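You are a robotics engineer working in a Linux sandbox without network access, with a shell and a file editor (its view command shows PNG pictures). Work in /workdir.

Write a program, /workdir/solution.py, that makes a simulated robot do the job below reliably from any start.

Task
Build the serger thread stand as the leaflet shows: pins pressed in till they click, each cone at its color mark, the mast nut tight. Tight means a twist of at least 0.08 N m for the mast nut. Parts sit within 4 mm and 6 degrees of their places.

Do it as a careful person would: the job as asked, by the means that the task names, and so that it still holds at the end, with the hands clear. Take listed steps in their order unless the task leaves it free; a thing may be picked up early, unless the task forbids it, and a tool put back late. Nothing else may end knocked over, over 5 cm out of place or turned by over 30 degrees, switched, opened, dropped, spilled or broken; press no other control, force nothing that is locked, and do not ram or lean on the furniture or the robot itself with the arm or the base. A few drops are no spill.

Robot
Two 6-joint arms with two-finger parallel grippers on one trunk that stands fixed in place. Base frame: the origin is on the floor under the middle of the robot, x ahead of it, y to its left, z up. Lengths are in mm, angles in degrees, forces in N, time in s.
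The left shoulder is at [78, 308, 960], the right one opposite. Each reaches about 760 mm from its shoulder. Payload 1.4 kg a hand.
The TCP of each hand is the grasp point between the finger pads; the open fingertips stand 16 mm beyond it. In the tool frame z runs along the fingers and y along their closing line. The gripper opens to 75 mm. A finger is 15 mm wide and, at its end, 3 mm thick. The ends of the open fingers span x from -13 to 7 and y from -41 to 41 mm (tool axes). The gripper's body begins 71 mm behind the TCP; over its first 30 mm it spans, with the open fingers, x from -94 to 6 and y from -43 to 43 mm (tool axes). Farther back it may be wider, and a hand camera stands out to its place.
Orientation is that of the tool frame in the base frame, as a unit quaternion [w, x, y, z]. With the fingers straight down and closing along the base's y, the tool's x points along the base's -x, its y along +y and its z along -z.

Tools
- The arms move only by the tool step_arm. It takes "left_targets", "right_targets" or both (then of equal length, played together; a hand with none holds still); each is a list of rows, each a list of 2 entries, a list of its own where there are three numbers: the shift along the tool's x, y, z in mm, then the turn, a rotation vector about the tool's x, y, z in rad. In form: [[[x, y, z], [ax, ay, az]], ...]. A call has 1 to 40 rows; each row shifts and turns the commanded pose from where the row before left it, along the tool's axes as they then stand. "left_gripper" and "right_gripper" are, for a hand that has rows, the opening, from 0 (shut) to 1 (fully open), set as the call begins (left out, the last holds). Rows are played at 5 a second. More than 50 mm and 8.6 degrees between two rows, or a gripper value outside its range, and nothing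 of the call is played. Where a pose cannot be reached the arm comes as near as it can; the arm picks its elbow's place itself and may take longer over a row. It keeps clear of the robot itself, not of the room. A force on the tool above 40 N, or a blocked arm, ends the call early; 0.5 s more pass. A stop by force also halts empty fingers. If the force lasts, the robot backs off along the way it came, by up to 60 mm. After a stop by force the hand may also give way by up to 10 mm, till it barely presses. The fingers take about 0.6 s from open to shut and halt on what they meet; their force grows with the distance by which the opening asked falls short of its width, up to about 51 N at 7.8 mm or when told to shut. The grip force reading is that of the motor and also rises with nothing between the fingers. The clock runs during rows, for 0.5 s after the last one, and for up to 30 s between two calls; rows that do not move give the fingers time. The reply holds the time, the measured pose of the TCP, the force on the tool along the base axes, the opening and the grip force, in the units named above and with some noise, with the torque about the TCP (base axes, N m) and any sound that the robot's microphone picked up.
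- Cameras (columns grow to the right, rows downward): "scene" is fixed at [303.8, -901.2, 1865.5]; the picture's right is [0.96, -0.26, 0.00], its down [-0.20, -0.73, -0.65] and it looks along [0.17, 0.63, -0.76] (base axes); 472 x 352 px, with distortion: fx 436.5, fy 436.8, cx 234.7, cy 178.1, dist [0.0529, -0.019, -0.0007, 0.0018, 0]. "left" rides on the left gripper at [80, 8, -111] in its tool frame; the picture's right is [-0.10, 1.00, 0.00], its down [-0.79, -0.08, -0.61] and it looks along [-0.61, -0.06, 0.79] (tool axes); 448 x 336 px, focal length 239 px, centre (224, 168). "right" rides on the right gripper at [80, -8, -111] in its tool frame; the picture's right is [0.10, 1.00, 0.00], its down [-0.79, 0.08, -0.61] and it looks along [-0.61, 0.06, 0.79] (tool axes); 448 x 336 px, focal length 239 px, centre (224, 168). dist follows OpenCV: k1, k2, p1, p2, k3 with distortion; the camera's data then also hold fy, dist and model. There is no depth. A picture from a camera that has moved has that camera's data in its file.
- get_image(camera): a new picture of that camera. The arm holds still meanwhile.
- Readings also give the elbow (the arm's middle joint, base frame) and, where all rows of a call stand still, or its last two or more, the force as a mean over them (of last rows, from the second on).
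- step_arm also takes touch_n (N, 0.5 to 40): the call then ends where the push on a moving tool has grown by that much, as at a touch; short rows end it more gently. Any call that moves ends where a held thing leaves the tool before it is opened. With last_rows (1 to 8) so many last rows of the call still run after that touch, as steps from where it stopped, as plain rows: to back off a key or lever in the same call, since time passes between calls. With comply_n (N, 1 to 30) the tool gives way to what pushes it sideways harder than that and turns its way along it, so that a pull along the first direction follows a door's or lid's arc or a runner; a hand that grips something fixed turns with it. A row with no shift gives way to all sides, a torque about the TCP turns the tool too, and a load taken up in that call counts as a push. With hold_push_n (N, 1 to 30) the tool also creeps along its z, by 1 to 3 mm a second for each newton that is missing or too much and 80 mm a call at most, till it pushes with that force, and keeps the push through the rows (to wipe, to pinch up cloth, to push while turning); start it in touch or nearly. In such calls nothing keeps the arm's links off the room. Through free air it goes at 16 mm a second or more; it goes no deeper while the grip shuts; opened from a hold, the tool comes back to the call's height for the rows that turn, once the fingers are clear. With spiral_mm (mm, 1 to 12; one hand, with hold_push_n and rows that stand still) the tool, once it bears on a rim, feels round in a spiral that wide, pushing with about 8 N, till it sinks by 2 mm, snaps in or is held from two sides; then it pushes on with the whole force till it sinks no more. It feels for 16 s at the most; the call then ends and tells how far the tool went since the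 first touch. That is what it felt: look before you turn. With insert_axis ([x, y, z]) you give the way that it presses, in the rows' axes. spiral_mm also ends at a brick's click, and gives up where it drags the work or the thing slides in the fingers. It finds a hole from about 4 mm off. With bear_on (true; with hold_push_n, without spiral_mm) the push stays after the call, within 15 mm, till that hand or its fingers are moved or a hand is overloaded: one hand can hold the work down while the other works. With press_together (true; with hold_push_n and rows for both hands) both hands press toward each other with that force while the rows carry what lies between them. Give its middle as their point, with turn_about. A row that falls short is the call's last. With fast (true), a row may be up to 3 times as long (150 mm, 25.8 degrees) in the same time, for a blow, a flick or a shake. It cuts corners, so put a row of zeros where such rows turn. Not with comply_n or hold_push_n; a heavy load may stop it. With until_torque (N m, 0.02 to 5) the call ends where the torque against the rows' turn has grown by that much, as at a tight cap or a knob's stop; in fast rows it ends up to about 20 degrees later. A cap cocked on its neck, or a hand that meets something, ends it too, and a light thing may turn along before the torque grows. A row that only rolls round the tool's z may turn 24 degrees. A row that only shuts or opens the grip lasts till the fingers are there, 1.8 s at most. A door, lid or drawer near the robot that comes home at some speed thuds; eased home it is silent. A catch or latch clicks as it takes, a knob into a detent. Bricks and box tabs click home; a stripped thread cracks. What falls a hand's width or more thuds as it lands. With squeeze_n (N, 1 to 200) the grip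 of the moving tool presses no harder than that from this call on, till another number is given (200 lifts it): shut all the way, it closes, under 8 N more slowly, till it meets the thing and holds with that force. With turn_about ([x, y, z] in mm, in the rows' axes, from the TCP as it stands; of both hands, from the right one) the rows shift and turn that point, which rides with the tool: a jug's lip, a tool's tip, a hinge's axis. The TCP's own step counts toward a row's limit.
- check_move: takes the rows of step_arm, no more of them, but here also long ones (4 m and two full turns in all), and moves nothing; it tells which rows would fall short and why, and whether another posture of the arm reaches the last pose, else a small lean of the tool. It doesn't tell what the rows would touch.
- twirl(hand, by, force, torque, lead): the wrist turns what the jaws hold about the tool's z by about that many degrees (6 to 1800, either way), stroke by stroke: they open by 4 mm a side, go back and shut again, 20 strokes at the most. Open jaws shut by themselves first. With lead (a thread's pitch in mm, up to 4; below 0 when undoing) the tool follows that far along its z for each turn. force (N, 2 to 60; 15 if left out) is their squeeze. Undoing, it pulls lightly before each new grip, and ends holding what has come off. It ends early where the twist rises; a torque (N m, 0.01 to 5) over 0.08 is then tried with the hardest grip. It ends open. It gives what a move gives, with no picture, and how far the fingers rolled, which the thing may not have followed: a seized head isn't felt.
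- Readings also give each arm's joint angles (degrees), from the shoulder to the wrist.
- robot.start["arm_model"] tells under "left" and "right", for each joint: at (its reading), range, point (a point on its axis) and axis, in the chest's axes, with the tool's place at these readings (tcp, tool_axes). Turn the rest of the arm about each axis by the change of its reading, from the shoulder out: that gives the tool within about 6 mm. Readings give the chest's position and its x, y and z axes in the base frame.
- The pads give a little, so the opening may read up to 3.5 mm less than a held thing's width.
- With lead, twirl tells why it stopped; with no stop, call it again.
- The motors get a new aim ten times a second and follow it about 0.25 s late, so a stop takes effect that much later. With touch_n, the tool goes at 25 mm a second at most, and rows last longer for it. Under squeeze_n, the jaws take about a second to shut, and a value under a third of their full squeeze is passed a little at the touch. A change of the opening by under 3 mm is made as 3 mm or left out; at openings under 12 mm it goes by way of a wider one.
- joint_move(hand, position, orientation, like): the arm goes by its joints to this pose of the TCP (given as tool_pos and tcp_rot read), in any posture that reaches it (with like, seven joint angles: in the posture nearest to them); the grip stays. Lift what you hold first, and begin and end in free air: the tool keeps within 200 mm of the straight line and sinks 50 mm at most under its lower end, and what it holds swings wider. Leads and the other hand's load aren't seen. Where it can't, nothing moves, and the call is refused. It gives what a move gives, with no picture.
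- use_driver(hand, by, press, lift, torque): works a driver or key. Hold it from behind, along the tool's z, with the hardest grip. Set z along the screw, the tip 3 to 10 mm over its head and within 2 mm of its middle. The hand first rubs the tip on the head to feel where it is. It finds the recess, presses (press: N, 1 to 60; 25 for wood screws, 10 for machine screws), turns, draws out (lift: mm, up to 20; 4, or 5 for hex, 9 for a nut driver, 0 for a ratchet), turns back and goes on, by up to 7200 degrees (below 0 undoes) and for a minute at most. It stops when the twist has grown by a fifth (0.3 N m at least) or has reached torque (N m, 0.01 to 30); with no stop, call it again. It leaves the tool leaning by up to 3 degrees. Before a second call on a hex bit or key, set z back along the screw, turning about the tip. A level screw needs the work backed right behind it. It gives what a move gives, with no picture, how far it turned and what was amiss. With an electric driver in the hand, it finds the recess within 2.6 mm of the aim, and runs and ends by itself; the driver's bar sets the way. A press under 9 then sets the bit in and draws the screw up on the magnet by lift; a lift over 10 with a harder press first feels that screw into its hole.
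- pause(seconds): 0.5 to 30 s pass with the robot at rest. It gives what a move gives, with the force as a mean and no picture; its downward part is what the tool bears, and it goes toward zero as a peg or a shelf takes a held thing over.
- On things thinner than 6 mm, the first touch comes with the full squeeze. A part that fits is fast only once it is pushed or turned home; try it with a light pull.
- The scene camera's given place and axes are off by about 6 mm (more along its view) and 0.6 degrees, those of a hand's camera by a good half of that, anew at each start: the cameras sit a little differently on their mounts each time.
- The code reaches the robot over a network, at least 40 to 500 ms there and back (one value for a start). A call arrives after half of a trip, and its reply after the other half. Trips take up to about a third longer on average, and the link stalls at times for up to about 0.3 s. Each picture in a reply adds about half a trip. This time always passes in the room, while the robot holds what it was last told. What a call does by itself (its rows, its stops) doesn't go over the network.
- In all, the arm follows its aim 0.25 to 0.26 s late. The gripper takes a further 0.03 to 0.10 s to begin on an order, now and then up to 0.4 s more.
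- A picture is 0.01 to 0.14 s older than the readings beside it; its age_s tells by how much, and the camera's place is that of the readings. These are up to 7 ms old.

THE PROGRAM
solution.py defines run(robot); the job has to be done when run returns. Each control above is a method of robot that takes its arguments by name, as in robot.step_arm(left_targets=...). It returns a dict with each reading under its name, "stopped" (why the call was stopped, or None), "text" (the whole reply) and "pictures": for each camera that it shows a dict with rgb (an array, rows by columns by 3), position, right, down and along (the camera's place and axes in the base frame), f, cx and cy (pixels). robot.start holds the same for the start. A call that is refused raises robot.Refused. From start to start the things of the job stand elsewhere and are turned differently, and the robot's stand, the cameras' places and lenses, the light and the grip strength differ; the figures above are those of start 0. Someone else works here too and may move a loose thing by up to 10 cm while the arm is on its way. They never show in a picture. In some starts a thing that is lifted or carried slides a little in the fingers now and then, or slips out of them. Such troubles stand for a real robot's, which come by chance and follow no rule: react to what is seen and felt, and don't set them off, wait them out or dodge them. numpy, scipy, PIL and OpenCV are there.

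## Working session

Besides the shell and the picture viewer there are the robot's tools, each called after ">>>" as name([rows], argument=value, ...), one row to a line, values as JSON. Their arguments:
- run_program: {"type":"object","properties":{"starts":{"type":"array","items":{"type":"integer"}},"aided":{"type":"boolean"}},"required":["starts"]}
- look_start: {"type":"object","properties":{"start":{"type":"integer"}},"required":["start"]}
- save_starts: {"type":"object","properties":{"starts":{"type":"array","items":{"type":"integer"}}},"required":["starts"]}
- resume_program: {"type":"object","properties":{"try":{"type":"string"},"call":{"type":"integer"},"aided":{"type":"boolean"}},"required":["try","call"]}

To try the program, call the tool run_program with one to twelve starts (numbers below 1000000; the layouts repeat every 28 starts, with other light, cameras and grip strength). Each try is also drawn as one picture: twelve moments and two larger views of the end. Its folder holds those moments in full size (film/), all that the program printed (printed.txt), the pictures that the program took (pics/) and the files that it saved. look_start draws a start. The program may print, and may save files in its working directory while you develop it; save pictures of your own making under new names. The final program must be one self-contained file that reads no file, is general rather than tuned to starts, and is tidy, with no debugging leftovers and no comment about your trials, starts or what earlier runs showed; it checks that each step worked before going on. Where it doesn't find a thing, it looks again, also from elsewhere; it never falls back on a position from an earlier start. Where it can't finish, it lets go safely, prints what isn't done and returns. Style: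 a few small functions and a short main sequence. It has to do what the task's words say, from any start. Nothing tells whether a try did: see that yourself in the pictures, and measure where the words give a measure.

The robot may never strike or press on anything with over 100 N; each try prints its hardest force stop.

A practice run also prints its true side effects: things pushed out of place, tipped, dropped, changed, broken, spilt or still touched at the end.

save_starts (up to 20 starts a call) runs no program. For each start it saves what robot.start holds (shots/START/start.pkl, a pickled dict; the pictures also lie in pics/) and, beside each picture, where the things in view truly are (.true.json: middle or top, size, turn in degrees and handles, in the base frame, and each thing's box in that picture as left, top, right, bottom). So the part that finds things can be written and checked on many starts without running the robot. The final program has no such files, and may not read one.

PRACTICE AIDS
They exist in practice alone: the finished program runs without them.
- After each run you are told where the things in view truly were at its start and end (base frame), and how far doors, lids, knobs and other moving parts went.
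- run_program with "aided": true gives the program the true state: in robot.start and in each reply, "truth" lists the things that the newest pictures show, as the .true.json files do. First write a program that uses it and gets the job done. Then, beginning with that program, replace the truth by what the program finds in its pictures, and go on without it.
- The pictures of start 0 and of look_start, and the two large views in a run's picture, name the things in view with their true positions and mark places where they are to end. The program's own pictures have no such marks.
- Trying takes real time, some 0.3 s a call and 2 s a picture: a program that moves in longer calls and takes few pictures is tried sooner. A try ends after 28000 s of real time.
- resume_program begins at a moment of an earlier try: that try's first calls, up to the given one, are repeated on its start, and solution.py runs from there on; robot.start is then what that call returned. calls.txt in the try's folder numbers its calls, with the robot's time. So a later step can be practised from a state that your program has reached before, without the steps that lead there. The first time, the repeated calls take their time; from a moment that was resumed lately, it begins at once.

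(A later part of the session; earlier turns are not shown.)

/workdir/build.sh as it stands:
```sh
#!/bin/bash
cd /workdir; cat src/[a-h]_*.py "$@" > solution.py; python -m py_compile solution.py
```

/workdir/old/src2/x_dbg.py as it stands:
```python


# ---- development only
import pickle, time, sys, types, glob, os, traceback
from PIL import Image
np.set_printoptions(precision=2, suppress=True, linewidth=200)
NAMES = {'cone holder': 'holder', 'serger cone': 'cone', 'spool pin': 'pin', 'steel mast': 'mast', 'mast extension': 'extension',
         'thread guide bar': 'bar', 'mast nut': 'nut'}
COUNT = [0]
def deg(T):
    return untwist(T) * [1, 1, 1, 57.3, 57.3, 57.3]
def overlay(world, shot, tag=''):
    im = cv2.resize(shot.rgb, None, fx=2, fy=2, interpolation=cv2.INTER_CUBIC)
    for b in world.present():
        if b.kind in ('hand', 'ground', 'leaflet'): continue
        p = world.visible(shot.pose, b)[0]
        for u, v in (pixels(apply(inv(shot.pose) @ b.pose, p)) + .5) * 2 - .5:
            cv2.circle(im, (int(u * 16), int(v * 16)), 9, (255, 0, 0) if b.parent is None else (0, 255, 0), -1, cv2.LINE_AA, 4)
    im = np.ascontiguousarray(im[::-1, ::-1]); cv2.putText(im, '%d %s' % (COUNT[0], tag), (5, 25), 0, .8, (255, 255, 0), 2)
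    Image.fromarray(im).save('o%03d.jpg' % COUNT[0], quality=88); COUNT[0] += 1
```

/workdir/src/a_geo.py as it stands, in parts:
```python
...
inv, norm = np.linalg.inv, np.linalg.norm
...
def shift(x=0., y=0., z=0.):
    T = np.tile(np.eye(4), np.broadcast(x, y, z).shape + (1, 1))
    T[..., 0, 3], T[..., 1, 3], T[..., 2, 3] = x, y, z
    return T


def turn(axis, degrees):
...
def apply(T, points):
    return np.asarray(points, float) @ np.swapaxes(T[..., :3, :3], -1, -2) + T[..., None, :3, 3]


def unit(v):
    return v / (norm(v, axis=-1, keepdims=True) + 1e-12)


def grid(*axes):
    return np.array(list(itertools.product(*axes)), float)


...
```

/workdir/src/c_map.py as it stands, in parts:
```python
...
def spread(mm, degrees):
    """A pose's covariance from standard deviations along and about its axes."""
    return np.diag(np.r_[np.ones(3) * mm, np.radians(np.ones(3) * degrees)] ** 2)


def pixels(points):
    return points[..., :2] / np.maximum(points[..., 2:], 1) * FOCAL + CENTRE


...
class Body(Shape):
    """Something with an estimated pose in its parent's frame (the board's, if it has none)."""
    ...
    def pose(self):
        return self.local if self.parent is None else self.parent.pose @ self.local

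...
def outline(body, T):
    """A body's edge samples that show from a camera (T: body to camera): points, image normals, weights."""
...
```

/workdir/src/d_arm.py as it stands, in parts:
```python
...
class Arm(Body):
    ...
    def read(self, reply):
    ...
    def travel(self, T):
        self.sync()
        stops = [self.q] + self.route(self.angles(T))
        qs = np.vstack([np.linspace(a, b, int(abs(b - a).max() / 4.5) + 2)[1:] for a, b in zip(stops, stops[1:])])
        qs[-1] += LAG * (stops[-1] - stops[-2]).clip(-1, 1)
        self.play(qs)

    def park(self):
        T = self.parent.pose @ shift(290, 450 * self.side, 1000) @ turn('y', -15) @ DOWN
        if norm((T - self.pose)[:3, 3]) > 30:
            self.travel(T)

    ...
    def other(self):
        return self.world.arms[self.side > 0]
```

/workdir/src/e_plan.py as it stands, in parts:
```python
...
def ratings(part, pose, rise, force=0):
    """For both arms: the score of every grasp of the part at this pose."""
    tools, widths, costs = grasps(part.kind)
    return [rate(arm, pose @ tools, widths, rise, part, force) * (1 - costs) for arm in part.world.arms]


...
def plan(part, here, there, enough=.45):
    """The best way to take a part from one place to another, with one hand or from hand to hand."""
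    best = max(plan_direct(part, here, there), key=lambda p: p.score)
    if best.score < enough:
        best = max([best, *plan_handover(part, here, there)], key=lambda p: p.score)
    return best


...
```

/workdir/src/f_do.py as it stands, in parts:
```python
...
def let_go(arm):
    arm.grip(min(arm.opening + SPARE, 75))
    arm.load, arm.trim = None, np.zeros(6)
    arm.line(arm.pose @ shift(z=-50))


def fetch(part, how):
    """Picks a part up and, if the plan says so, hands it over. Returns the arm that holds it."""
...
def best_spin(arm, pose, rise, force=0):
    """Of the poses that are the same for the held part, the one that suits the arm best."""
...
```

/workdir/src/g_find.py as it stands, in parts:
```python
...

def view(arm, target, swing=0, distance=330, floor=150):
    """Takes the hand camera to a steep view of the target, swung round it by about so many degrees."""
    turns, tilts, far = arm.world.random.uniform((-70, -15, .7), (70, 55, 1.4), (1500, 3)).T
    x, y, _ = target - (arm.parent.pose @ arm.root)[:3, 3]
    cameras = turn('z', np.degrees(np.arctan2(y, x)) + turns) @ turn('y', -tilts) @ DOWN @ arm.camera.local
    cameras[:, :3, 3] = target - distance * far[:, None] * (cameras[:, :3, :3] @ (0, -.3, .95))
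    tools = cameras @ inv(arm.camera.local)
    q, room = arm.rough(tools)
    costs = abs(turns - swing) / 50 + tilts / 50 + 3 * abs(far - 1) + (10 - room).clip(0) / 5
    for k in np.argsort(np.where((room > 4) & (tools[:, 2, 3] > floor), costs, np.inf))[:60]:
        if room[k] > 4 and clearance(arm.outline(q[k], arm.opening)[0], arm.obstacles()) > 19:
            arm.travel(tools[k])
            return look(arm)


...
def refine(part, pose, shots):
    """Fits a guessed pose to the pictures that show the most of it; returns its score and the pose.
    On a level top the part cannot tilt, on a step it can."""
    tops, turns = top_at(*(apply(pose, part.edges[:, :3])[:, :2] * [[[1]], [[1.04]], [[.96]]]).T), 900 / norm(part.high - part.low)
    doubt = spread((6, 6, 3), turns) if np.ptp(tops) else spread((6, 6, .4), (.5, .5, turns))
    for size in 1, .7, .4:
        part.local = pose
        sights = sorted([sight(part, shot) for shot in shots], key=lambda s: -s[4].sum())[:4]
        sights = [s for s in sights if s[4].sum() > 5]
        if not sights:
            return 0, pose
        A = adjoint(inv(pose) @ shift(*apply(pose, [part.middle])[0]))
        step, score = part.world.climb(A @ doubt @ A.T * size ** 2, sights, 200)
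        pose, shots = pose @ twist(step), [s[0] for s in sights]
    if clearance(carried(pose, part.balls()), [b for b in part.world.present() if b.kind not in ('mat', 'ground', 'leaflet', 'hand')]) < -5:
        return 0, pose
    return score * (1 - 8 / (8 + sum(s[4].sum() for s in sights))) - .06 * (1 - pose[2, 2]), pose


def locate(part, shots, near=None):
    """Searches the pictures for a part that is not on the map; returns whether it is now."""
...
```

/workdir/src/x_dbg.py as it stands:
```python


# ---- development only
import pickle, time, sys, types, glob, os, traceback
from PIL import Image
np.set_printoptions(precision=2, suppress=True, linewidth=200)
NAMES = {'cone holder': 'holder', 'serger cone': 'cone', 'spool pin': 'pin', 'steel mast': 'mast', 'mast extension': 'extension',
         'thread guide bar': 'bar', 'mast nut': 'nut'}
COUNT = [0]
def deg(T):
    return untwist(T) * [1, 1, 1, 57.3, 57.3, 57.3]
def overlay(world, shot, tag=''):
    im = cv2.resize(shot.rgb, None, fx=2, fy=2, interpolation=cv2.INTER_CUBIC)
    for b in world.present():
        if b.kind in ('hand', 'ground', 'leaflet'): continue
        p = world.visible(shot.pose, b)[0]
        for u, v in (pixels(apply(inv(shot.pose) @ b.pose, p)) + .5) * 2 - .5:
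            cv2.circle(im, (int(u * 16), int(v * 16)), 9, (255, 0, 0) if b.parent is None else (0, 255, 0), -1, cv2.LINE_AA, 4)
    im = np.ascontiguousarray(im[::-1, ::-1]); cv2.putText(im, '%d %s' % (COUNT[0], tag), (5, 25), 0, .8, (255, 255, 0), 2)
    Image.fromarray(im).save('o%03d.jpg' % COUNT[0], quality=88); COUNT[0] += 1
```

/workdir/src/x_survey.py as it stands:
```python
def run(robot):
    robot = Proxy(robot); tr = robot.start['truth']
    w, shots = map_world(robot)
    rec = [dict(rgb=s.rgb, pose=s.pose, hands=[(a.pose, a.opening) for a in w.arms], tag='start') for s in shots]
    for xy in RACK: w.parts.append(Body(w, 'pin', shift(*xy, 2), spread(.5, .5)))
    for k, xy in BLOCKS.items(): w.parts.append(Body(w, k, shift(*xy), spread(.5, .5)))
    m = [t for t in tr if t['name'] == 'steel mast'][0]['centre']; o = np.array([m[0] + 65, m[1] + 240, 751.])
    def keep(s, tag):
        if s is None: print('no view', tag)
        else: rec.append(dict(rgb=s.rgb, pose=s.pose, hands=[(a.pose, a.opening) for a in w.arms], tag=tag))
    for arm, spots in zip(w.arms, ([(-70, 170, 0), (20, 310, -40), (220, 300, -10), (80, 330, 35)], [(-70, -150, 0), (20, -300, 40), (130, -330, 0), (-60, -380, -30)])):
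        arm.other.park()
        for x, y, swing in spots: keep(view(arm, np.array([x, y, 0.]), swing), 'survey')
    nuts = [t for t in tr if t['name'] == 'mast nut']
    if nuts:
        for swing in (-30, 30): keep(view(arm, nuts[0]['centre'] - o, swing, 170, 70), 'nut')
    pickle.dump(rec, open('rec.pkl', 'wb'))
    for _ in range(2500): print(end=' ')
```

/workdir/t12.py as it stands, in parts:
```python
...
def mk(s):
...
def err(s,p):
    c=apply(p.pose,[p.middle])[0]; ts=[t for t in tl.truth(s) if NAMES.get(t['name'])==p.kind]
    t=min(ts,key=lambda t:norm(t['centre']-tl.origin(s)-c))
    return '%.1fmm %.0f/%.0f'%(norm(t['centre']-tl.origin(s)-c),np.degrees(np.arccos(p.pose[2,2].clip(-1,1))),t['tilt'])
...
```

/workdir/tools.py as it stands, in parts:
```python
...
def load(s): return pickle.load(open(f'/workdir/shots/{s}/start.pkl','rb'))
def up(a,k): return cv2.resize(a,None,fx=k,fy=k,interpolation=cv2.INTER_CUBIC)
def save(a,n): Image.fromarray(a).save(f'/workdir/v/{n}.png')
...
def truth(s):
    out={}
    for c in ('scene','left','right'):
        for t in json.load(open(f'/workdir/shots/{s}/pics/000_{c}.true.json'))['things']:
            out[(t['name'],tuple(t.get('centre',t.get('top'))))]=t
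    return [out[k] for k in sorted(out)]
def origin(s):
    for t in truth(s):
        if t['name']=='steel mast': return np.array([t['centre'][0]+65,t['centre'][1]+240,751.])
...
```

View /workdir/v/a.png

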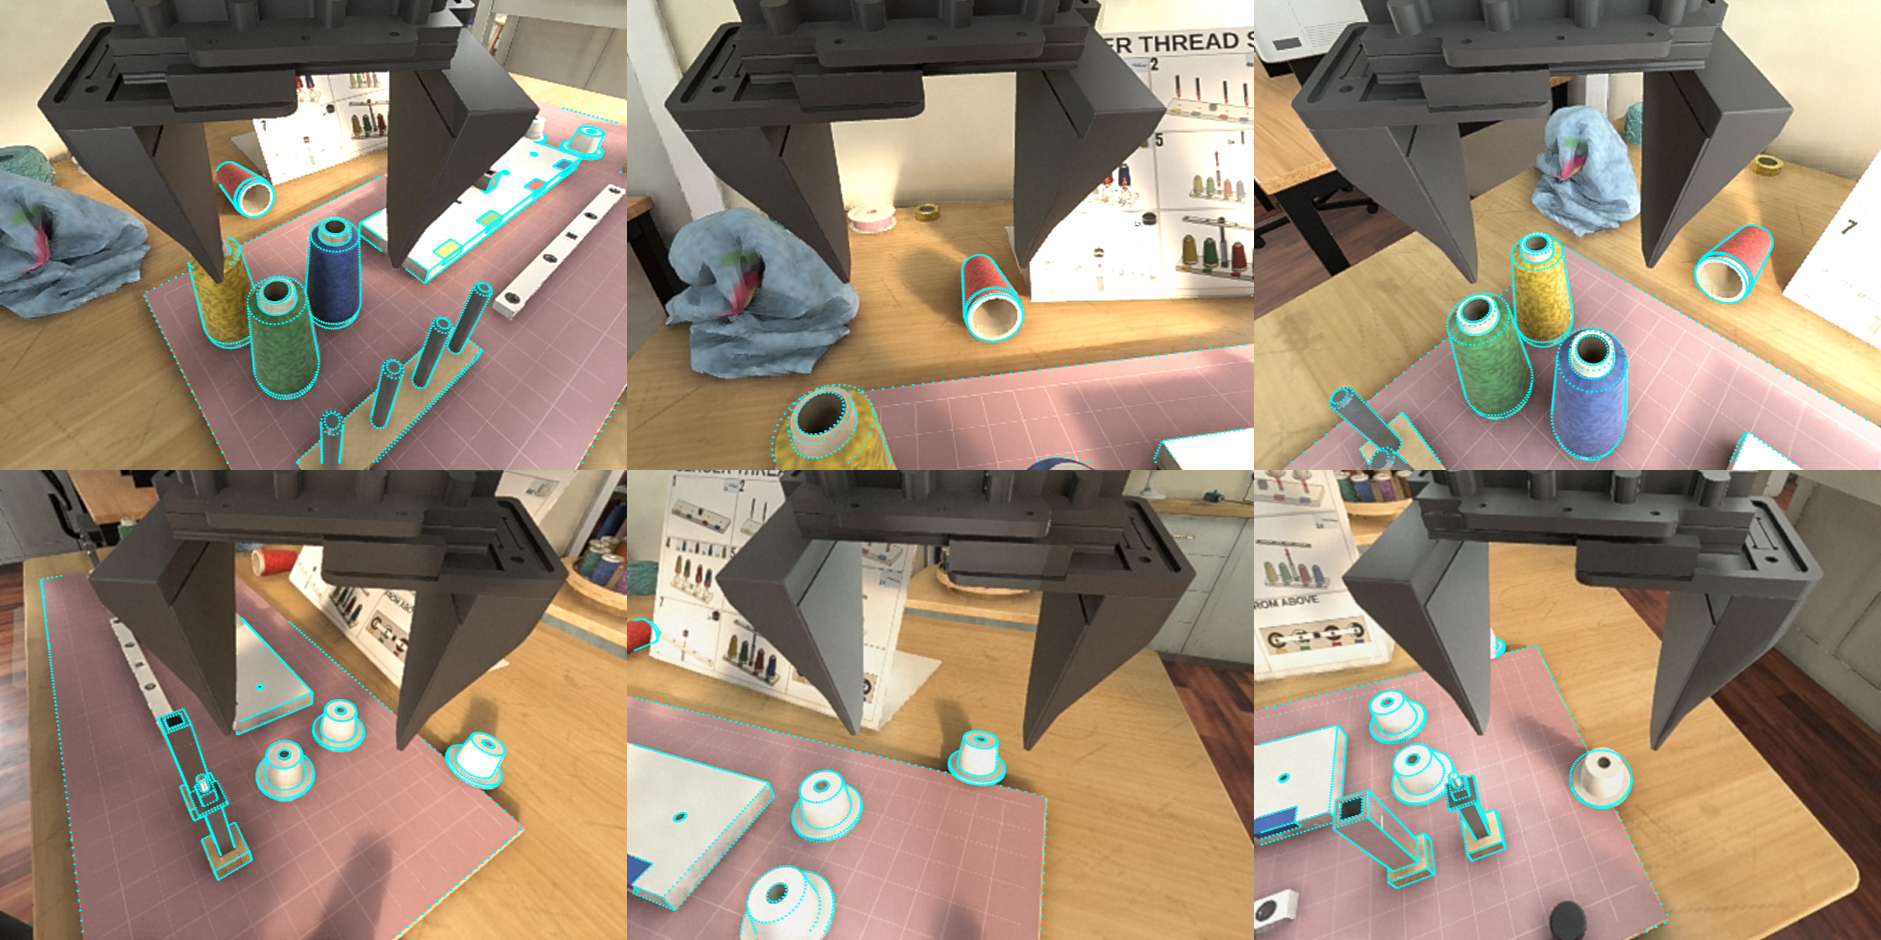

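```bash
cd /workdir && python - <<'E'
p='/workdir/src/g_find.py'; s=open(p).read()
s=s.replace("return score * (1 - 8 / (8 + sum(s[4].sum() for s in sights))) - .06 * (1 - pose[2, 2]), pose",
"return score * (1 - 8 / (8 + sum(s[4].sum() for s in sights))) * (1 if len(sights) > 1 else .55) - .04 * (1 - pose[2, 2]), pose")
open(p,'w').write(s)
E
cat > t14.py <<'E'
from t12 import *
def bore_signs(nut, shots):
    out=[]
    a=np.arange(12)*np.pi/6
    for shot in shots:
        T=inv(shot.pose)@nut.pose; eye=inv(T)[:3,3]
        z=0 if eye[2]<0 else 16
        facing=abs(unit(eye-(0,0,z))[2])
        g=shot.rgb.astype(np.float32).mean(2)
        tone=lambda pts: cv2.remap(g,pixels(apply(T,pts))[None].astype(np.float32),None,cv2.INTER_LINEAR)[0]
        disc=np.c_[grid(np.arange(-3,3.1,1),np.arange(-3,3.1,1)),np.full(49,z)]
        ring=np.c_[7.5*np.cos(a),7.5*np.sin(a),np.full(12,z)]
        out.append('%s facing %.2f ratio %.2f (%.0f)'%('foot' if z==0 else 'top ',facing,np.percentile(tone(disc),15)/np.percentile(tone(ring),30),np.percentile(tone(ring),30)))
    return out
ims=[]
for s in (0,2,5,6,8,9,12,15,16,18,22,24):
    w,shots=mk(s); ns=[x for x in shots if x.tag=='nut']
    p=Body(w,'nut',shift(),spread(0,0)); w.parts.append(p)
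    t=[t for t in tl.truth(s) if t['name']=='mast nut'][0]
    locate(p,ns,t['centre']-tl.origin(s))
    print(s,'%.2f'%p.score,err(s,p),p.pose[:3,2],np.sort([sc for sc,T in p.options])[::-1][:6],bore_signs(p,ns))
    for sh in ns:
        u0,v0=pixels(apply(inv(sh.pose)@p.pose,[p.middle]))[0].astype(int)-36
        im=tl.up(np.ascontiguousarray(sh.rgb[v0:v0+72,u0:u0+72]),3)
        for u,v in (pixels(apply(inv(sh.pose)@p.pose,outline(p,inv(sh.pose)@p.pose)[0]))-(u0,v0)+.5)*3-.5: cv2.circle(im,(int(u*16),int(v*16)),10,(0,255,255),-1,cv2.LINE_AA,4)
        ims.append(im[::-1,::-1])
tl.save(tl.grid(ims,8),'b')
E
export OMP_NUM_THREADS=1 OPENBLAS_NUM_THREADS=1; python t14.py
```

```text
0 0.89 0.9mm 29/35 [-0.46  0.16  0.87] [0.89 0.82 0.8  0.76 0.  ] ['top  facing 0.96 ratio 0.92 (92)', 'top  facing 0.97 ratio 1.16 (86)']
2 1.03 0.5mm 0/0 [-0.01  0.    1.  ] [1.03 0.87 0.67 0.65 0.  ] ['top  facing 0.80 ratio 0.99 (81)', 'top  facing 0.89 ratio 0.99 (58)']
5 0.79 6.5mm 13/90 [-0.21 -0.09  0.97] [0.79 0.77 0.68 0.67 0.  ] ['top  facing 0.91 ratio 1.19 (48)', 'top  facing 1.00 ratio 1.14 (42)']
6 0.97 0.6mm 0/0 [-0.01  0.    1.  ] [0.97 0.84 0.65 0.63 0.  ] ['top  facing 0.74 ratio 0.98 (106)', 'top  facing 0.86 ratio 0.94 (60)']
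8 0.94 5.0mm 9/35 [-0.11 -0.11  0.99] [0.94 0.91 0.85 0.83 0.  ] ['top  facing 0.98 ratio 1.03 (59)', 'top  facing 0.99 ratio 1.17 (64)']
9 1.08 0.3mm 0/0 [-0. -0.  1.] [1.08 0.93 0.52 0.51 0.  ] ['top  facing 0.99 ratio 0.99 (67)', 'top  facing 0.88 ratio 0.99 (44)']
12 1.03 0.9mm 0/0 [0.01 0.   1.  ] [1.03 0.9  0.62 0.53 0.36 0.33] ['top  facing 0.99 ratio 1.00 (46)', 'top  facing 0.80 ratio 0.99 (48)']
15 1.04 1.0mm 1/0 [-0.   -0.01  1.  ] [1.04 0.93 0.5  0.48 0.  ] ['top  facing 0.99 ratio 0.96 (40)', 'top  facing 0.91 ratio 0.98 (54)']
16 0.86 1.5mm 105/90 [ 0.04 -0.97 -0.25] [0.86 0.82 0.81 0.72 0.18 0.1 ] ['foot facing 0.46 ratio 0.46 (31)', 'foot facing 0.13 ratio 0.73 (41)']
18 1.07 0.2mm 1/0 [-0.01 -0.    1.  ] [1.07 0.91 0.62 0.58 0.22 0.15] ['top  facing 0.98 ratio 0.99 (72)', 'top  facing 0.76 ratio 0.98 (48)']
22 0.90 2.0mm 91/90 [-0.06 -1.   -0.01] [0.9  0.88 0.71 0.6  0.  ] ['foot facing 0.11 ratio 0.70 (68)', 'top  facing 0.04 ratio 1.02 (102)']
24 1.01 0.5mm 0/180 [-0.   -0.01  1.  ] [1.01 0.95 0.47 0.43 0.25 0.22] ['top  facing 0.98 ratio 0.03 (44)', 'top  facing 0.96 ratio 0.05 (44)']
```

View /workdir/v/b.png

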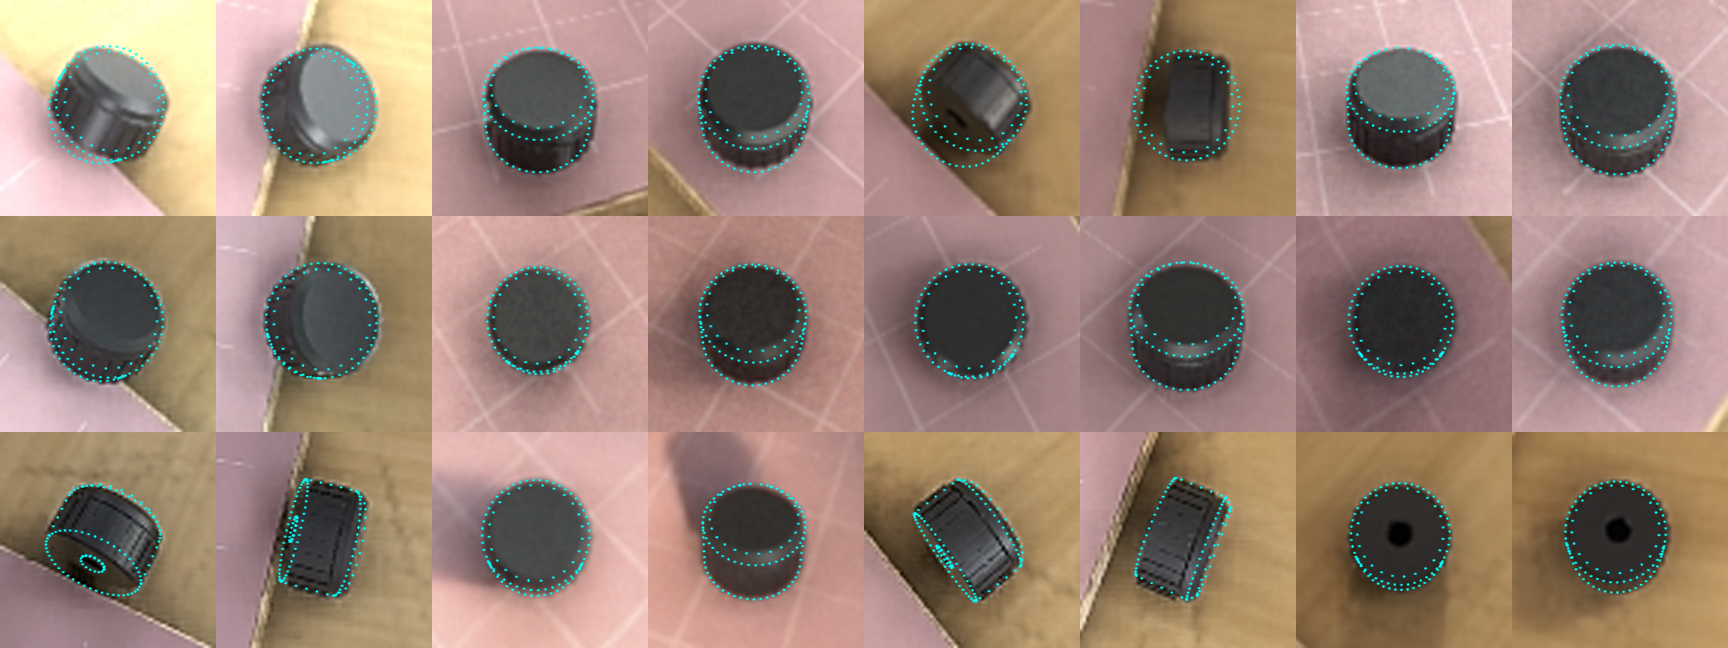

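```bash
cd /workdir && python - <<'E'
p='/workdir/src/g_find.py'; s=open(p).read()
s=s.replace('''def view(arm, target, swing=0, distance=330, floor=150):
    """Takes the hand camera to a steep view of the target, swung round it by about so many degrees."""''','''def view(arm, target, swing=0, tilt=0, distance=330, floor=150):
    """Looks at the target, with the hand swung round it and tilted by about so many degrees."""''')
s=s.replace("abs(turns - swing) / 50 + tilts / 50 +","abs(turns - swing) / 50 + abs(tilts - tilt) / 50 +")
s=s.replace("uniform((-70, -15, .7), (70, 55, 1.4), (1500, 3))","uniform((-80, -15, .7), (80, 55, 1.5), (2000, 3))")
open(p,'w').write(s)
p='/workdir/src/x_survey.py'; s=open(p).read()
s=s[:s.index("    for arm, spots")]+'''    arm = w.arms[1]; w.arms[0].park()
    for x, y, swing in [(20, -300, 40), (-60, -380, -30)]: keep(view(arm, np.array([x, y, 0.]), swing), 'survey')
    for t in tr:
        k = NAMES.get(t['name'])
        if k == 'holder': w.parts.append(Body(w, k, shift(*(t['centre'] - o)) @ shift(z=-17), spread(1, 3)))
    nuts = [t for t in tr if t['name'] == 'mast nut']
    for swing, tilt in ((-60, 30), (0, 0), (0, 35), (60, 30)): keep(view(arm, nuts[0]['centre'] - o, swing, tilt, 150, 35), 'nut')
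    pickle.dump(rec, open('rec.pkl', 'wb'))
    which = {565: ('mast', (-70, 20)), 465: ('extension', (40, -90)), 415: ('pin', (45, 90)), 515: ('extension', (-90, -60))}[int(o[0])]
    if o[1] == 30 and o[0] == 465: which = ('mast', (30, -100))
    part = [p for p in w.parts if p.kind == which[0]][0]
    here = ratings(part, part.pose, 30); goal = shift(*which[1], 70) @ turn('x', 20)
    a = fetch(part, plan(part, here, ratings(part, goal, 10)))
    a.travel(goal @ best_spin(a, goal, 10) @ inv(part.local)); let_go(a); part.known = False
    a.other.park()
    for swing, tilt in ((-40, 10), (0, 25), (40, 10)): keep(view(a, np.array([*which[1], 0.]), swing, tilt, 300), part.kind)
    pickle.dump(rec, open('rec.pkl', 'wb'))
    for _ in range(2500): print(end=' ')
'''
open(p,'w').write(s)
E
./build.sh src/x_dbg.py src/x_log.py src/x_survey.py
```

```text
(no output)
```

>>> run_program(starts=[28,33,36,44,48,50], aided=true)

```text
start 28: the program ran to its end; ended at 57 s after 38 calls; force stops 0; side effects: none; picture: runs/023_start28/film.png
truly, at the start (base frame, mm): cone holder middle [580.0, -275.0, 768.0], turned -90.0 degrees; serger cone middle [688.0, 341.0, 803.0], turned -170.0 degrees; cone holder middle [406.0, -315.0, 768.0], turned -63.0 degrees; serger cone middle [575.0, 325.0, 803.0], turned -90.0 degrees; cone holder middle [670.0, -275.0, 768.0], turned -90.0 degrees; serger cone middle [665.0, 233.0, 803.0], turned -90.0 degrees; cone holder middle [671.0, -379.0, 768.0], turned -176.0 degrees; serger cone middle [575.0, 233.0, 803.0], turned -90.0 degrees; steel mast middle [500.0, -260.0, 806.0], turned -90.0 degrees; mast extension middle [500.0, -320.0, 807.0], turned -90.0 degrees; thread guide bar middle [447.0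, -44.0, 757.0], turned 79.0 degrees; spool pin middle [495.0, 345.0, 799.0], turned -90.0 degrees; spool pin middle [495.0, 299.0, 799.0], turned -90.0 degrees; spool pin middle [495.0, 253.0, 799.0], turned -90.0 degrees; spool pin middle [495.0, 207.0, 799.0], turned -90.0 degrees; mast nut middle [520.0, -449.0, 754.0], turned 36.0 degrees
truly, at the end (base frame, mm): cone holder middle [580.0, -275.0, 768.0], turned -90.0 degrees; serger cone middle [688.0, 341.0, 803.0], turned -170.0 degrees; cone holder middle [406.0, -315.0, 768.0], turned -63.0 degrees; serger cone middle [575.0, 325.0, 803.0], turned -90.0 degrees; cone holder middle [670.0, -275.0, 768.0], turned -90.0 degrees; serger cone middle [665.0, 233.0, 803.0], turned -90.0 degrees; cone holder middle [671.0, -379.0, 768.0], turned -176.0 degrees; serger cone middle [575.0, 233.0, 803.0], turned -90.0 degrees; steel mast middle [517.0, 51.0, 760.0], turned 0.0 degrees; mast extension middle [500.0, -320.0, 807.0], turned -90.0 degrees; thread guide bar middle [447.0, -44.0, 757.0], turned 79.0 degrees; spool pin middle [495.0, 345.0, 799.0], turned -90.0 degrees; spool pin middle [495.0, 299.0, 799.0], turned -90.0 degrees; spool pin middle [495.0, 207.0, 799.0], turned -90.0 degrees; mast nut middle [520.0, -449.0, 754.0], turned 36.0 degrees; thread stand project board middle [565.0, -20.0, 754.0], turned -90.0 degrees

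start 33: the program ran to its end; ended at 62 s after 39 calls; force stops 0; side effects: none; picture: runs/023_start33/film.png
truly, at the start (base frame, mm): cone holder middle [502.0, -249.0, 768.0], turned -176.0 degrees; serger cone middle [735.0, 322.0, 763.0], turned 79.0 degrees; cone holder middle [336.0, -300.0, 768.0], turned 143.0 degrees; serger cone middle [453.0, 330.0, 803.0], turned 93.0 degrees; cone holder middle [589.0, -259.0, 768.0], turned 29.0 degrees; serger cone middle [553.0, 231.0, 803.0], turned -102.0 degrees; cone holder middle [542.0, -357.0, 768.0], turned 94.0 degrees; serger cone middle [467.0, 253.0, 803.0], turned 17.0 degrees; steel mast middle [400.0, -260.0, 806.0], turned -90.0 degrees; mast extension middle [400.0, -320.0, 807.0], turned -90.0 degrees; thread guide bar middle [395.0, -20.0, 757.0], turned -89.0 degrees; spool pin middle [395.0, 345.0, 799.0], turned -90.0 degrees; spool pin middle [395.0, 299.0, 799.0], turned -90.0 degrees; spool pin middle [395.0, 253.0, 799.0], turned -90.0 degrees; spool pin middle [395.0, 207.0, 799.0], turned -90.0 degrees; mast nut middle [445.0, -457.0, 753.0], turned 6.0 degrees
truly, at the end (base frame, mm): cone holder middle [502.0, -249.0, 768.0], turned -176.0 degrees; serger cone middle [735.0, 322.0, 763.0], turned 79.0 degrees; cone holder middle [336.0, -300.0, 768.0], turned 143.0 degrees; serger cone middle [453.0, 330.0, 803.0], turned 93.0 degrees; cone holder middle [589.0, -259.0, 768.0], turned 29.0 degrees; serger cone middle [553.0, 231.0, 803.0], turned -102.0 degrees; cone holder middle [542.0, -357.0, 768.0], turned 94.0 degrees; serger cone middle [467.0, 253.0, 803.0], turned 17.0 degrees; steel mast middle [400.0, -260.0, 806.0], turned -90.0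 degrees; mast extension middle [508.0, -176.0, 779.0], turned 126.0 degrees; thread guide bar middle [395.0, -20.0, 757.0], turned -89.0 degrees; spool pin middle [395.0, 345.0, 799.0], turned -90.0 degrees; spool pin middle [395.0, 299.0, 799.0], turned -90.0 degrees; spool pin middle [395.0, 253.0, 799.0], turned -90.0 degrees; spool pin middle [395.0, 207.0, 799.0], turned -90.0 degrees; mast nut middle [445.0, -457.0, 753.0], turned 6.0 degrees

start 36: the program ran to its end; ended at 69 s after 39 calls; force stops 0; side effects: none; picture: runs/023_start36/film.png
truly, at the start (base frame, mm): cone holder middle [418.0, -251.0, 768.0], turned 9.0 degrees; serger cone middle [680.0, 285.0, 763.0], turned 103.0 degrees; cone holder middle [247.0, -176.0, 768.0], turned 134.0 degrees; serger cone middle [435.0, 340.0, 803.0], turned -124.0 degrees; cone holder middle [520.0, -275.0, 768.0], turned -90.0 degrees; serger cone middle [501.0, 245.0, 803.0], turned -3.0 degrees; cone holder middle [613.0, -316.0, 763.0], turned 2.0 degrees; serger cone middle [425.0, 233.0, 803.0], turned -90.0 degrees; steel mast middle [350.0, -260.0, 806.0], turned -90.0 degrees; mast extension middle [350.0, -320.0, 807.0], turned -90.0 degrees; thread guide bar middle [339.0, -74.0, 757.0], turned -82.0 degrees; spool pin middle [345.0, 345.0, 799.0], turned -90.0 degrees; spool pin middle [345.0, 299.0, 799.0], turned -90.0 degrees; spool pin middle [345.0, 253.0, 799.0], turned -90.0 degrees; spool pin middle [345.0, 207.0, 799.0], turned -90.0 degrees; mast nut middle [356.0, -449.0, 754.0], turned 46.0 degrees
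truly, at the end (base frame, mm): cone holder middle [418.0, -251.0, 768.0], turned 9.0 degrees; serger cone middle [680.0, 285.0, 763.0], turned 103.0 degrees; cone holder middle [247.0, -176.0, 768.0], turned 134.0 degrees; serger cone middle [435.0, 340.0, 803.0], turned -124.0 degrees; cone holder middle [520.0, -275.0, 768.0], turned -90.0 degrees; serger cone middle [501.0, 245.0, 803.0], turned -3.0 degrees; cone holder middle [613.0, -316.0, 763.0], turned 2.0 degrees; serger cone middle [425.0, 233.0, 803.0], turned -90.0 degrees; steel mast middle [350.0, -260.0, 806.0], turned -90.0 degrees; mast extension middle [350.0, -320.0, 807.0], turned -90.0 degrees; thread guide bar middle [339.0, -74.0, 757.0], turned -82.0 degrees; spool pin middle [345.0, 345.0, 799.0], turned -90.0 degrees; spool pin middle [345.0, 299.0, 799.0], turned -90.0 degrees; spool pin middle [345.0, 253.0, 799.0], turned -90.0 degrees; spool pin middle [459.0, 24.0, 790.0], turned -162.0 degrees; mast nut middle [356.0, -449.0, 754.0], turned 46.0 degrees

start 44: the program ran to its end; ended at 57 s after 36 calls; force stops 0; side effects: none; picture: runs/023_start44/film.png
truly, at the start (base frame, mm): cone holder middle [580.0, -325.0, 768.0], turned -90.0 degrees; serger cone middle [739.0, 256.0, 803.0], turned 104.0 degrees; cone holder middle [404.0, -403.0, 768.0], turned 35.0 degrees; serger cone middle [575.0, 275.0, 803.0], turned -90.0 degrees; cone holder middle [670.0, -325.0, 768.0], turned -90.0 degrees; serger cone middle [656.0, 221.0, 803.0], turned 95.0 degrees; cone holder middle [710.0, -413.0, 768.0], turned 98.0 degrees; serger cone middle [575.0, 183.0, 803.0], turned -90.0 degrees; steel mast middle [500.0, -310.0, 806.0], turned -90.0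 degrees; mast extension middle [500.0, -370.0, 807.0], turned -90.0 degrees; thread guide bar middle [495.0, -70.0, 757.0], turned -89.0 degrees; spool pin middle [495.0, 295.0, 799.0], turned -90.0 degrees; spool pin middle [495.0, 249.0, 799.0], turned -90.0 degrees; spool pin middle [495.0, 203.0, 799.0], turned -90.0 degrees; spool pin middle [495.0, 157.0, 799.0], turned -90.0 degrees; mast nut middle [452.0, -503.0, 753.0], turned -4.0 degrees
truly, at the end (base frame, mm): cone holder middle [580.0, -325.0, 768.0], turned -90.0 degrees; serger cone middle [739.0, 256.0, 803.0], turned 104.0 degrees; cone holder middle [404.0, -403.0, 768.0], turned 35.0 degrees; serger cone middle [575.0, 275.0, 803.0], turned -90.0 degrees; cone holder middle [670.0, -325.0, 768.0], turned -90.0 degrees; serger cone middle [656.0, 221.0, 803.0], turned 95.0 degrees; cone holder middle [710.0, -413.0, 768.0], turned 98.0 degrees; serger cone middle [575.0, 183.0, 803.0], turned -90.0 degrees; steel mast middle [533.0, -119.0, 760.0], turned -169.0 degrees; mast extension middle [500.0, -370.0, 807.0], turned -90.0 degrees; thread guide bar middle [495.0, -70.0, 757.0], turned -88.0 degrees; spool pin middle [495.0, 295.0, 799.0], turned -90.0 degrees; spool pin middle [495.0, 203.0, 799.0], turned -90.0 degrees; spool pin middle [495.0, 157.0, 799.0], turned -90.0 degrees; mast nut middle [452.0, -503.0, 753.0], turned -4.0 degrees; thread stand project board middle [565.0, -70.0, 754.0], turned -90.0 degrees

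start 48: the program ran to its end; ended at 60 s after 34 calls; force stops 0; side effects: none; picture: runs/023_start48/film.png
truly, at the start (base frame, mm): cone holder middle [530.0, -275.0, 768.0], turned -90.0 degrees; serger cone middle [656.0, 291.0, 803.0], turned 21.0 degrees; cone holder middle [375.0, -318.0, 768.0], turned -164.0 degrees; serger cone middle [525.0, 325.0, 803.0], turned -90.0 degrees; cone holder middle [620.0, -275.0, 768.0], turned -90.0 degrees; serger cone middle [659.0, 208.0, 803.0], turned 156.0 degrees; cone holder middle [655.0, -171.0, 768.0], turned 91.0 degrees; serger cone middle [564.0, 251.0, 803.0], turned 94.0 degrees; steel mast middle [450.0, -260.0, 806.0], turned -90.0 degrees; mast extension middle [450.0, -320.0, 807.0], turned -90.0 degrees; thread guide bar middle [445.0, -20.0, 757.0], turned -89.0 degrees; spool pin middle [445.0, 345.0, 799.0], turned -90.0 degrees; spool pin middle [445.0, 299.0, 799.0], turned -90.0 degrees; spool pin middle [445.0, 253.0, 799.0], turned -90.0 degrees; spool pin middle [445.0, 207.0, 799.0], turned -90.0 degrees; mast nut middle [422.0, -449.0, 754.0], turned -5.0 degrees
truly, at the end (base frame, mm): cone holder middle [530.0, -275.0, 768.0], turned -90.0 degrees; serger cone middle [656.0, 291.0, 803.0], turned 21.0 degrees; cone holder middle [375.0, -318.0, 768.0], turned -164.0 degrees; serger cone middle [525.0, 325.0, 803.0], turned -90.0 degrees; cone holder middle [620.0, -275.0, 768.0], turned -90.0 degrees; serger cone middle [659.0, 208.0, 803.0], turned 156.0 degrees; cone holder middle [655.0, -171.0, 768.0], turned 91.0 degrees; serger cone middle [564.0, 251.0, 803.0], turned 94.0 degrees; mast extension middle [425.0, -148.0, 760.0], turned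 -89.0 degrees; thread guide bar middle [445.0, -20.0, 757.0], turned -89.0 degrees; spool pin middle [445.0, 345.0, 799.0], turned -90.0 degrees; spool pin middle [445.0, 299.0, 799.0], turned -90.0 degrees; spool pin middle [445.0, 207.0, 799.0], turned -90.0 degrees; mast nut middle [422.0, -449.0, 754.0], turned -5.0 degrees; thread stand project board middle [515.0, -20.0, 754.0], turned -90.0 degrees; thread stand base middle [560.0, -20.0, 773.0], turned -90.0 degrees

start 50: the program ran to its end; ended at 62 s after 34 calls; force stops 0; side effects: none; picture: runs/023_start50/film.png
truly, at the start (base frame, mm): cone holder middle [396.0, -131.0, 768.0], turned 1.0 degrees; serger cone middle [549.0, 356.0, 803.0], turned 11.0 degrees; cone holder middle [486.0, -284.0, 768.0], turned 67.0 degrees; serger cone middle [475.0, 375.0, 803.0], turned -90.0 degrees; cone holder middle [583.0, -223.0, 768.0], turned 176.0 degrees; serger cone middle [721.0, 262.0, 763.0], turned 96.0 degrees; cone holder middle [596.0, -336.0, 768.0], turned 139.0 degrees; serger cone middle [475.0, 283.0, 803.0], turned -90.0 degrees; steel mast middle [400.0, -210.0, 806.0], turned -90.0 degrees; mast extension middle [400.0, -270.0, 807.0], turned -90.0 degrees; thread guide bar middle [312.0, -16.0, 757.0], turned 80.0 degrees; spool pin middle [395.0, 395.0, 799.0], turned -90.0 degrees; spool pin middle [395.0, 349.0, 799.0], turned -90.0 degrees; spool pin middle [395.0, 303.0, 799.0], turned -90.0 degrees; spool pin middle [395.0, 257.0, 799.0], turned -90.0 degrees; mast nut middle [390.0, -408.0, 753.0], turned -2.0 degrees
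truly, at the end (base frame, mm): cone holder middle [396.0, -131.0, 768.0], turned 1.0 degrees; serger cone middle [549.0, 356.0, 803.0], turned 11.0 degrees; cone holder middle [486.0, -284.0, 768.0], turned 67.0 degrees; serger cone middle [475.0, 375.0, 803.0], turned -90.0 degrees; cone holder middle [583.0, -223.0, 768.0], turned 176.0 degrees; serger cone middle [721.0, 262.0, 763.0], turned 96.0 degrees; cone holder middle [596.0, -336.0, 768.0], turned 139.0 degrees; serger cone middle [475.0, 283.0, 803.0], turned -90.0 degrees; steel mast middle [494.0, -137.0, 782.0], turned 153.0 degrees; mast extension middle [400.0, -270.0, 807.0], turned -90.0 degrees; thread guide bar middle [312.0, -16.0, 757.0], turned 80.0 degrees; spool pin middle [395.0, 395.0, 799.0], turned -90.0 degrees; spool pin middle [395.0, 349.0, 799.0], turned -90.0 degrees; spool pin middle [395.0, 303.0, 799.0], turned -90.0 degrees; spool pin middle [395.0, 257.0, 799.0], turned -90.0 degrees; mast nut middle [390.0, -408.0, 753.0], turned -2.0 degrees
```

```bash
cd /workdir && python - <<'E'
from tools import *
ims=[]
for s in (28,33,36,44,48,50):
    rec=pickle.load(open(f'runs/023_start{s}/rec.pkl','rb'))
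    ims+=[r['rgb'][::-1,::-1][110:] for r in rec[-3:]]
g=grid(ims,3); save(g,'a')
E
```

```text
(no output)
```

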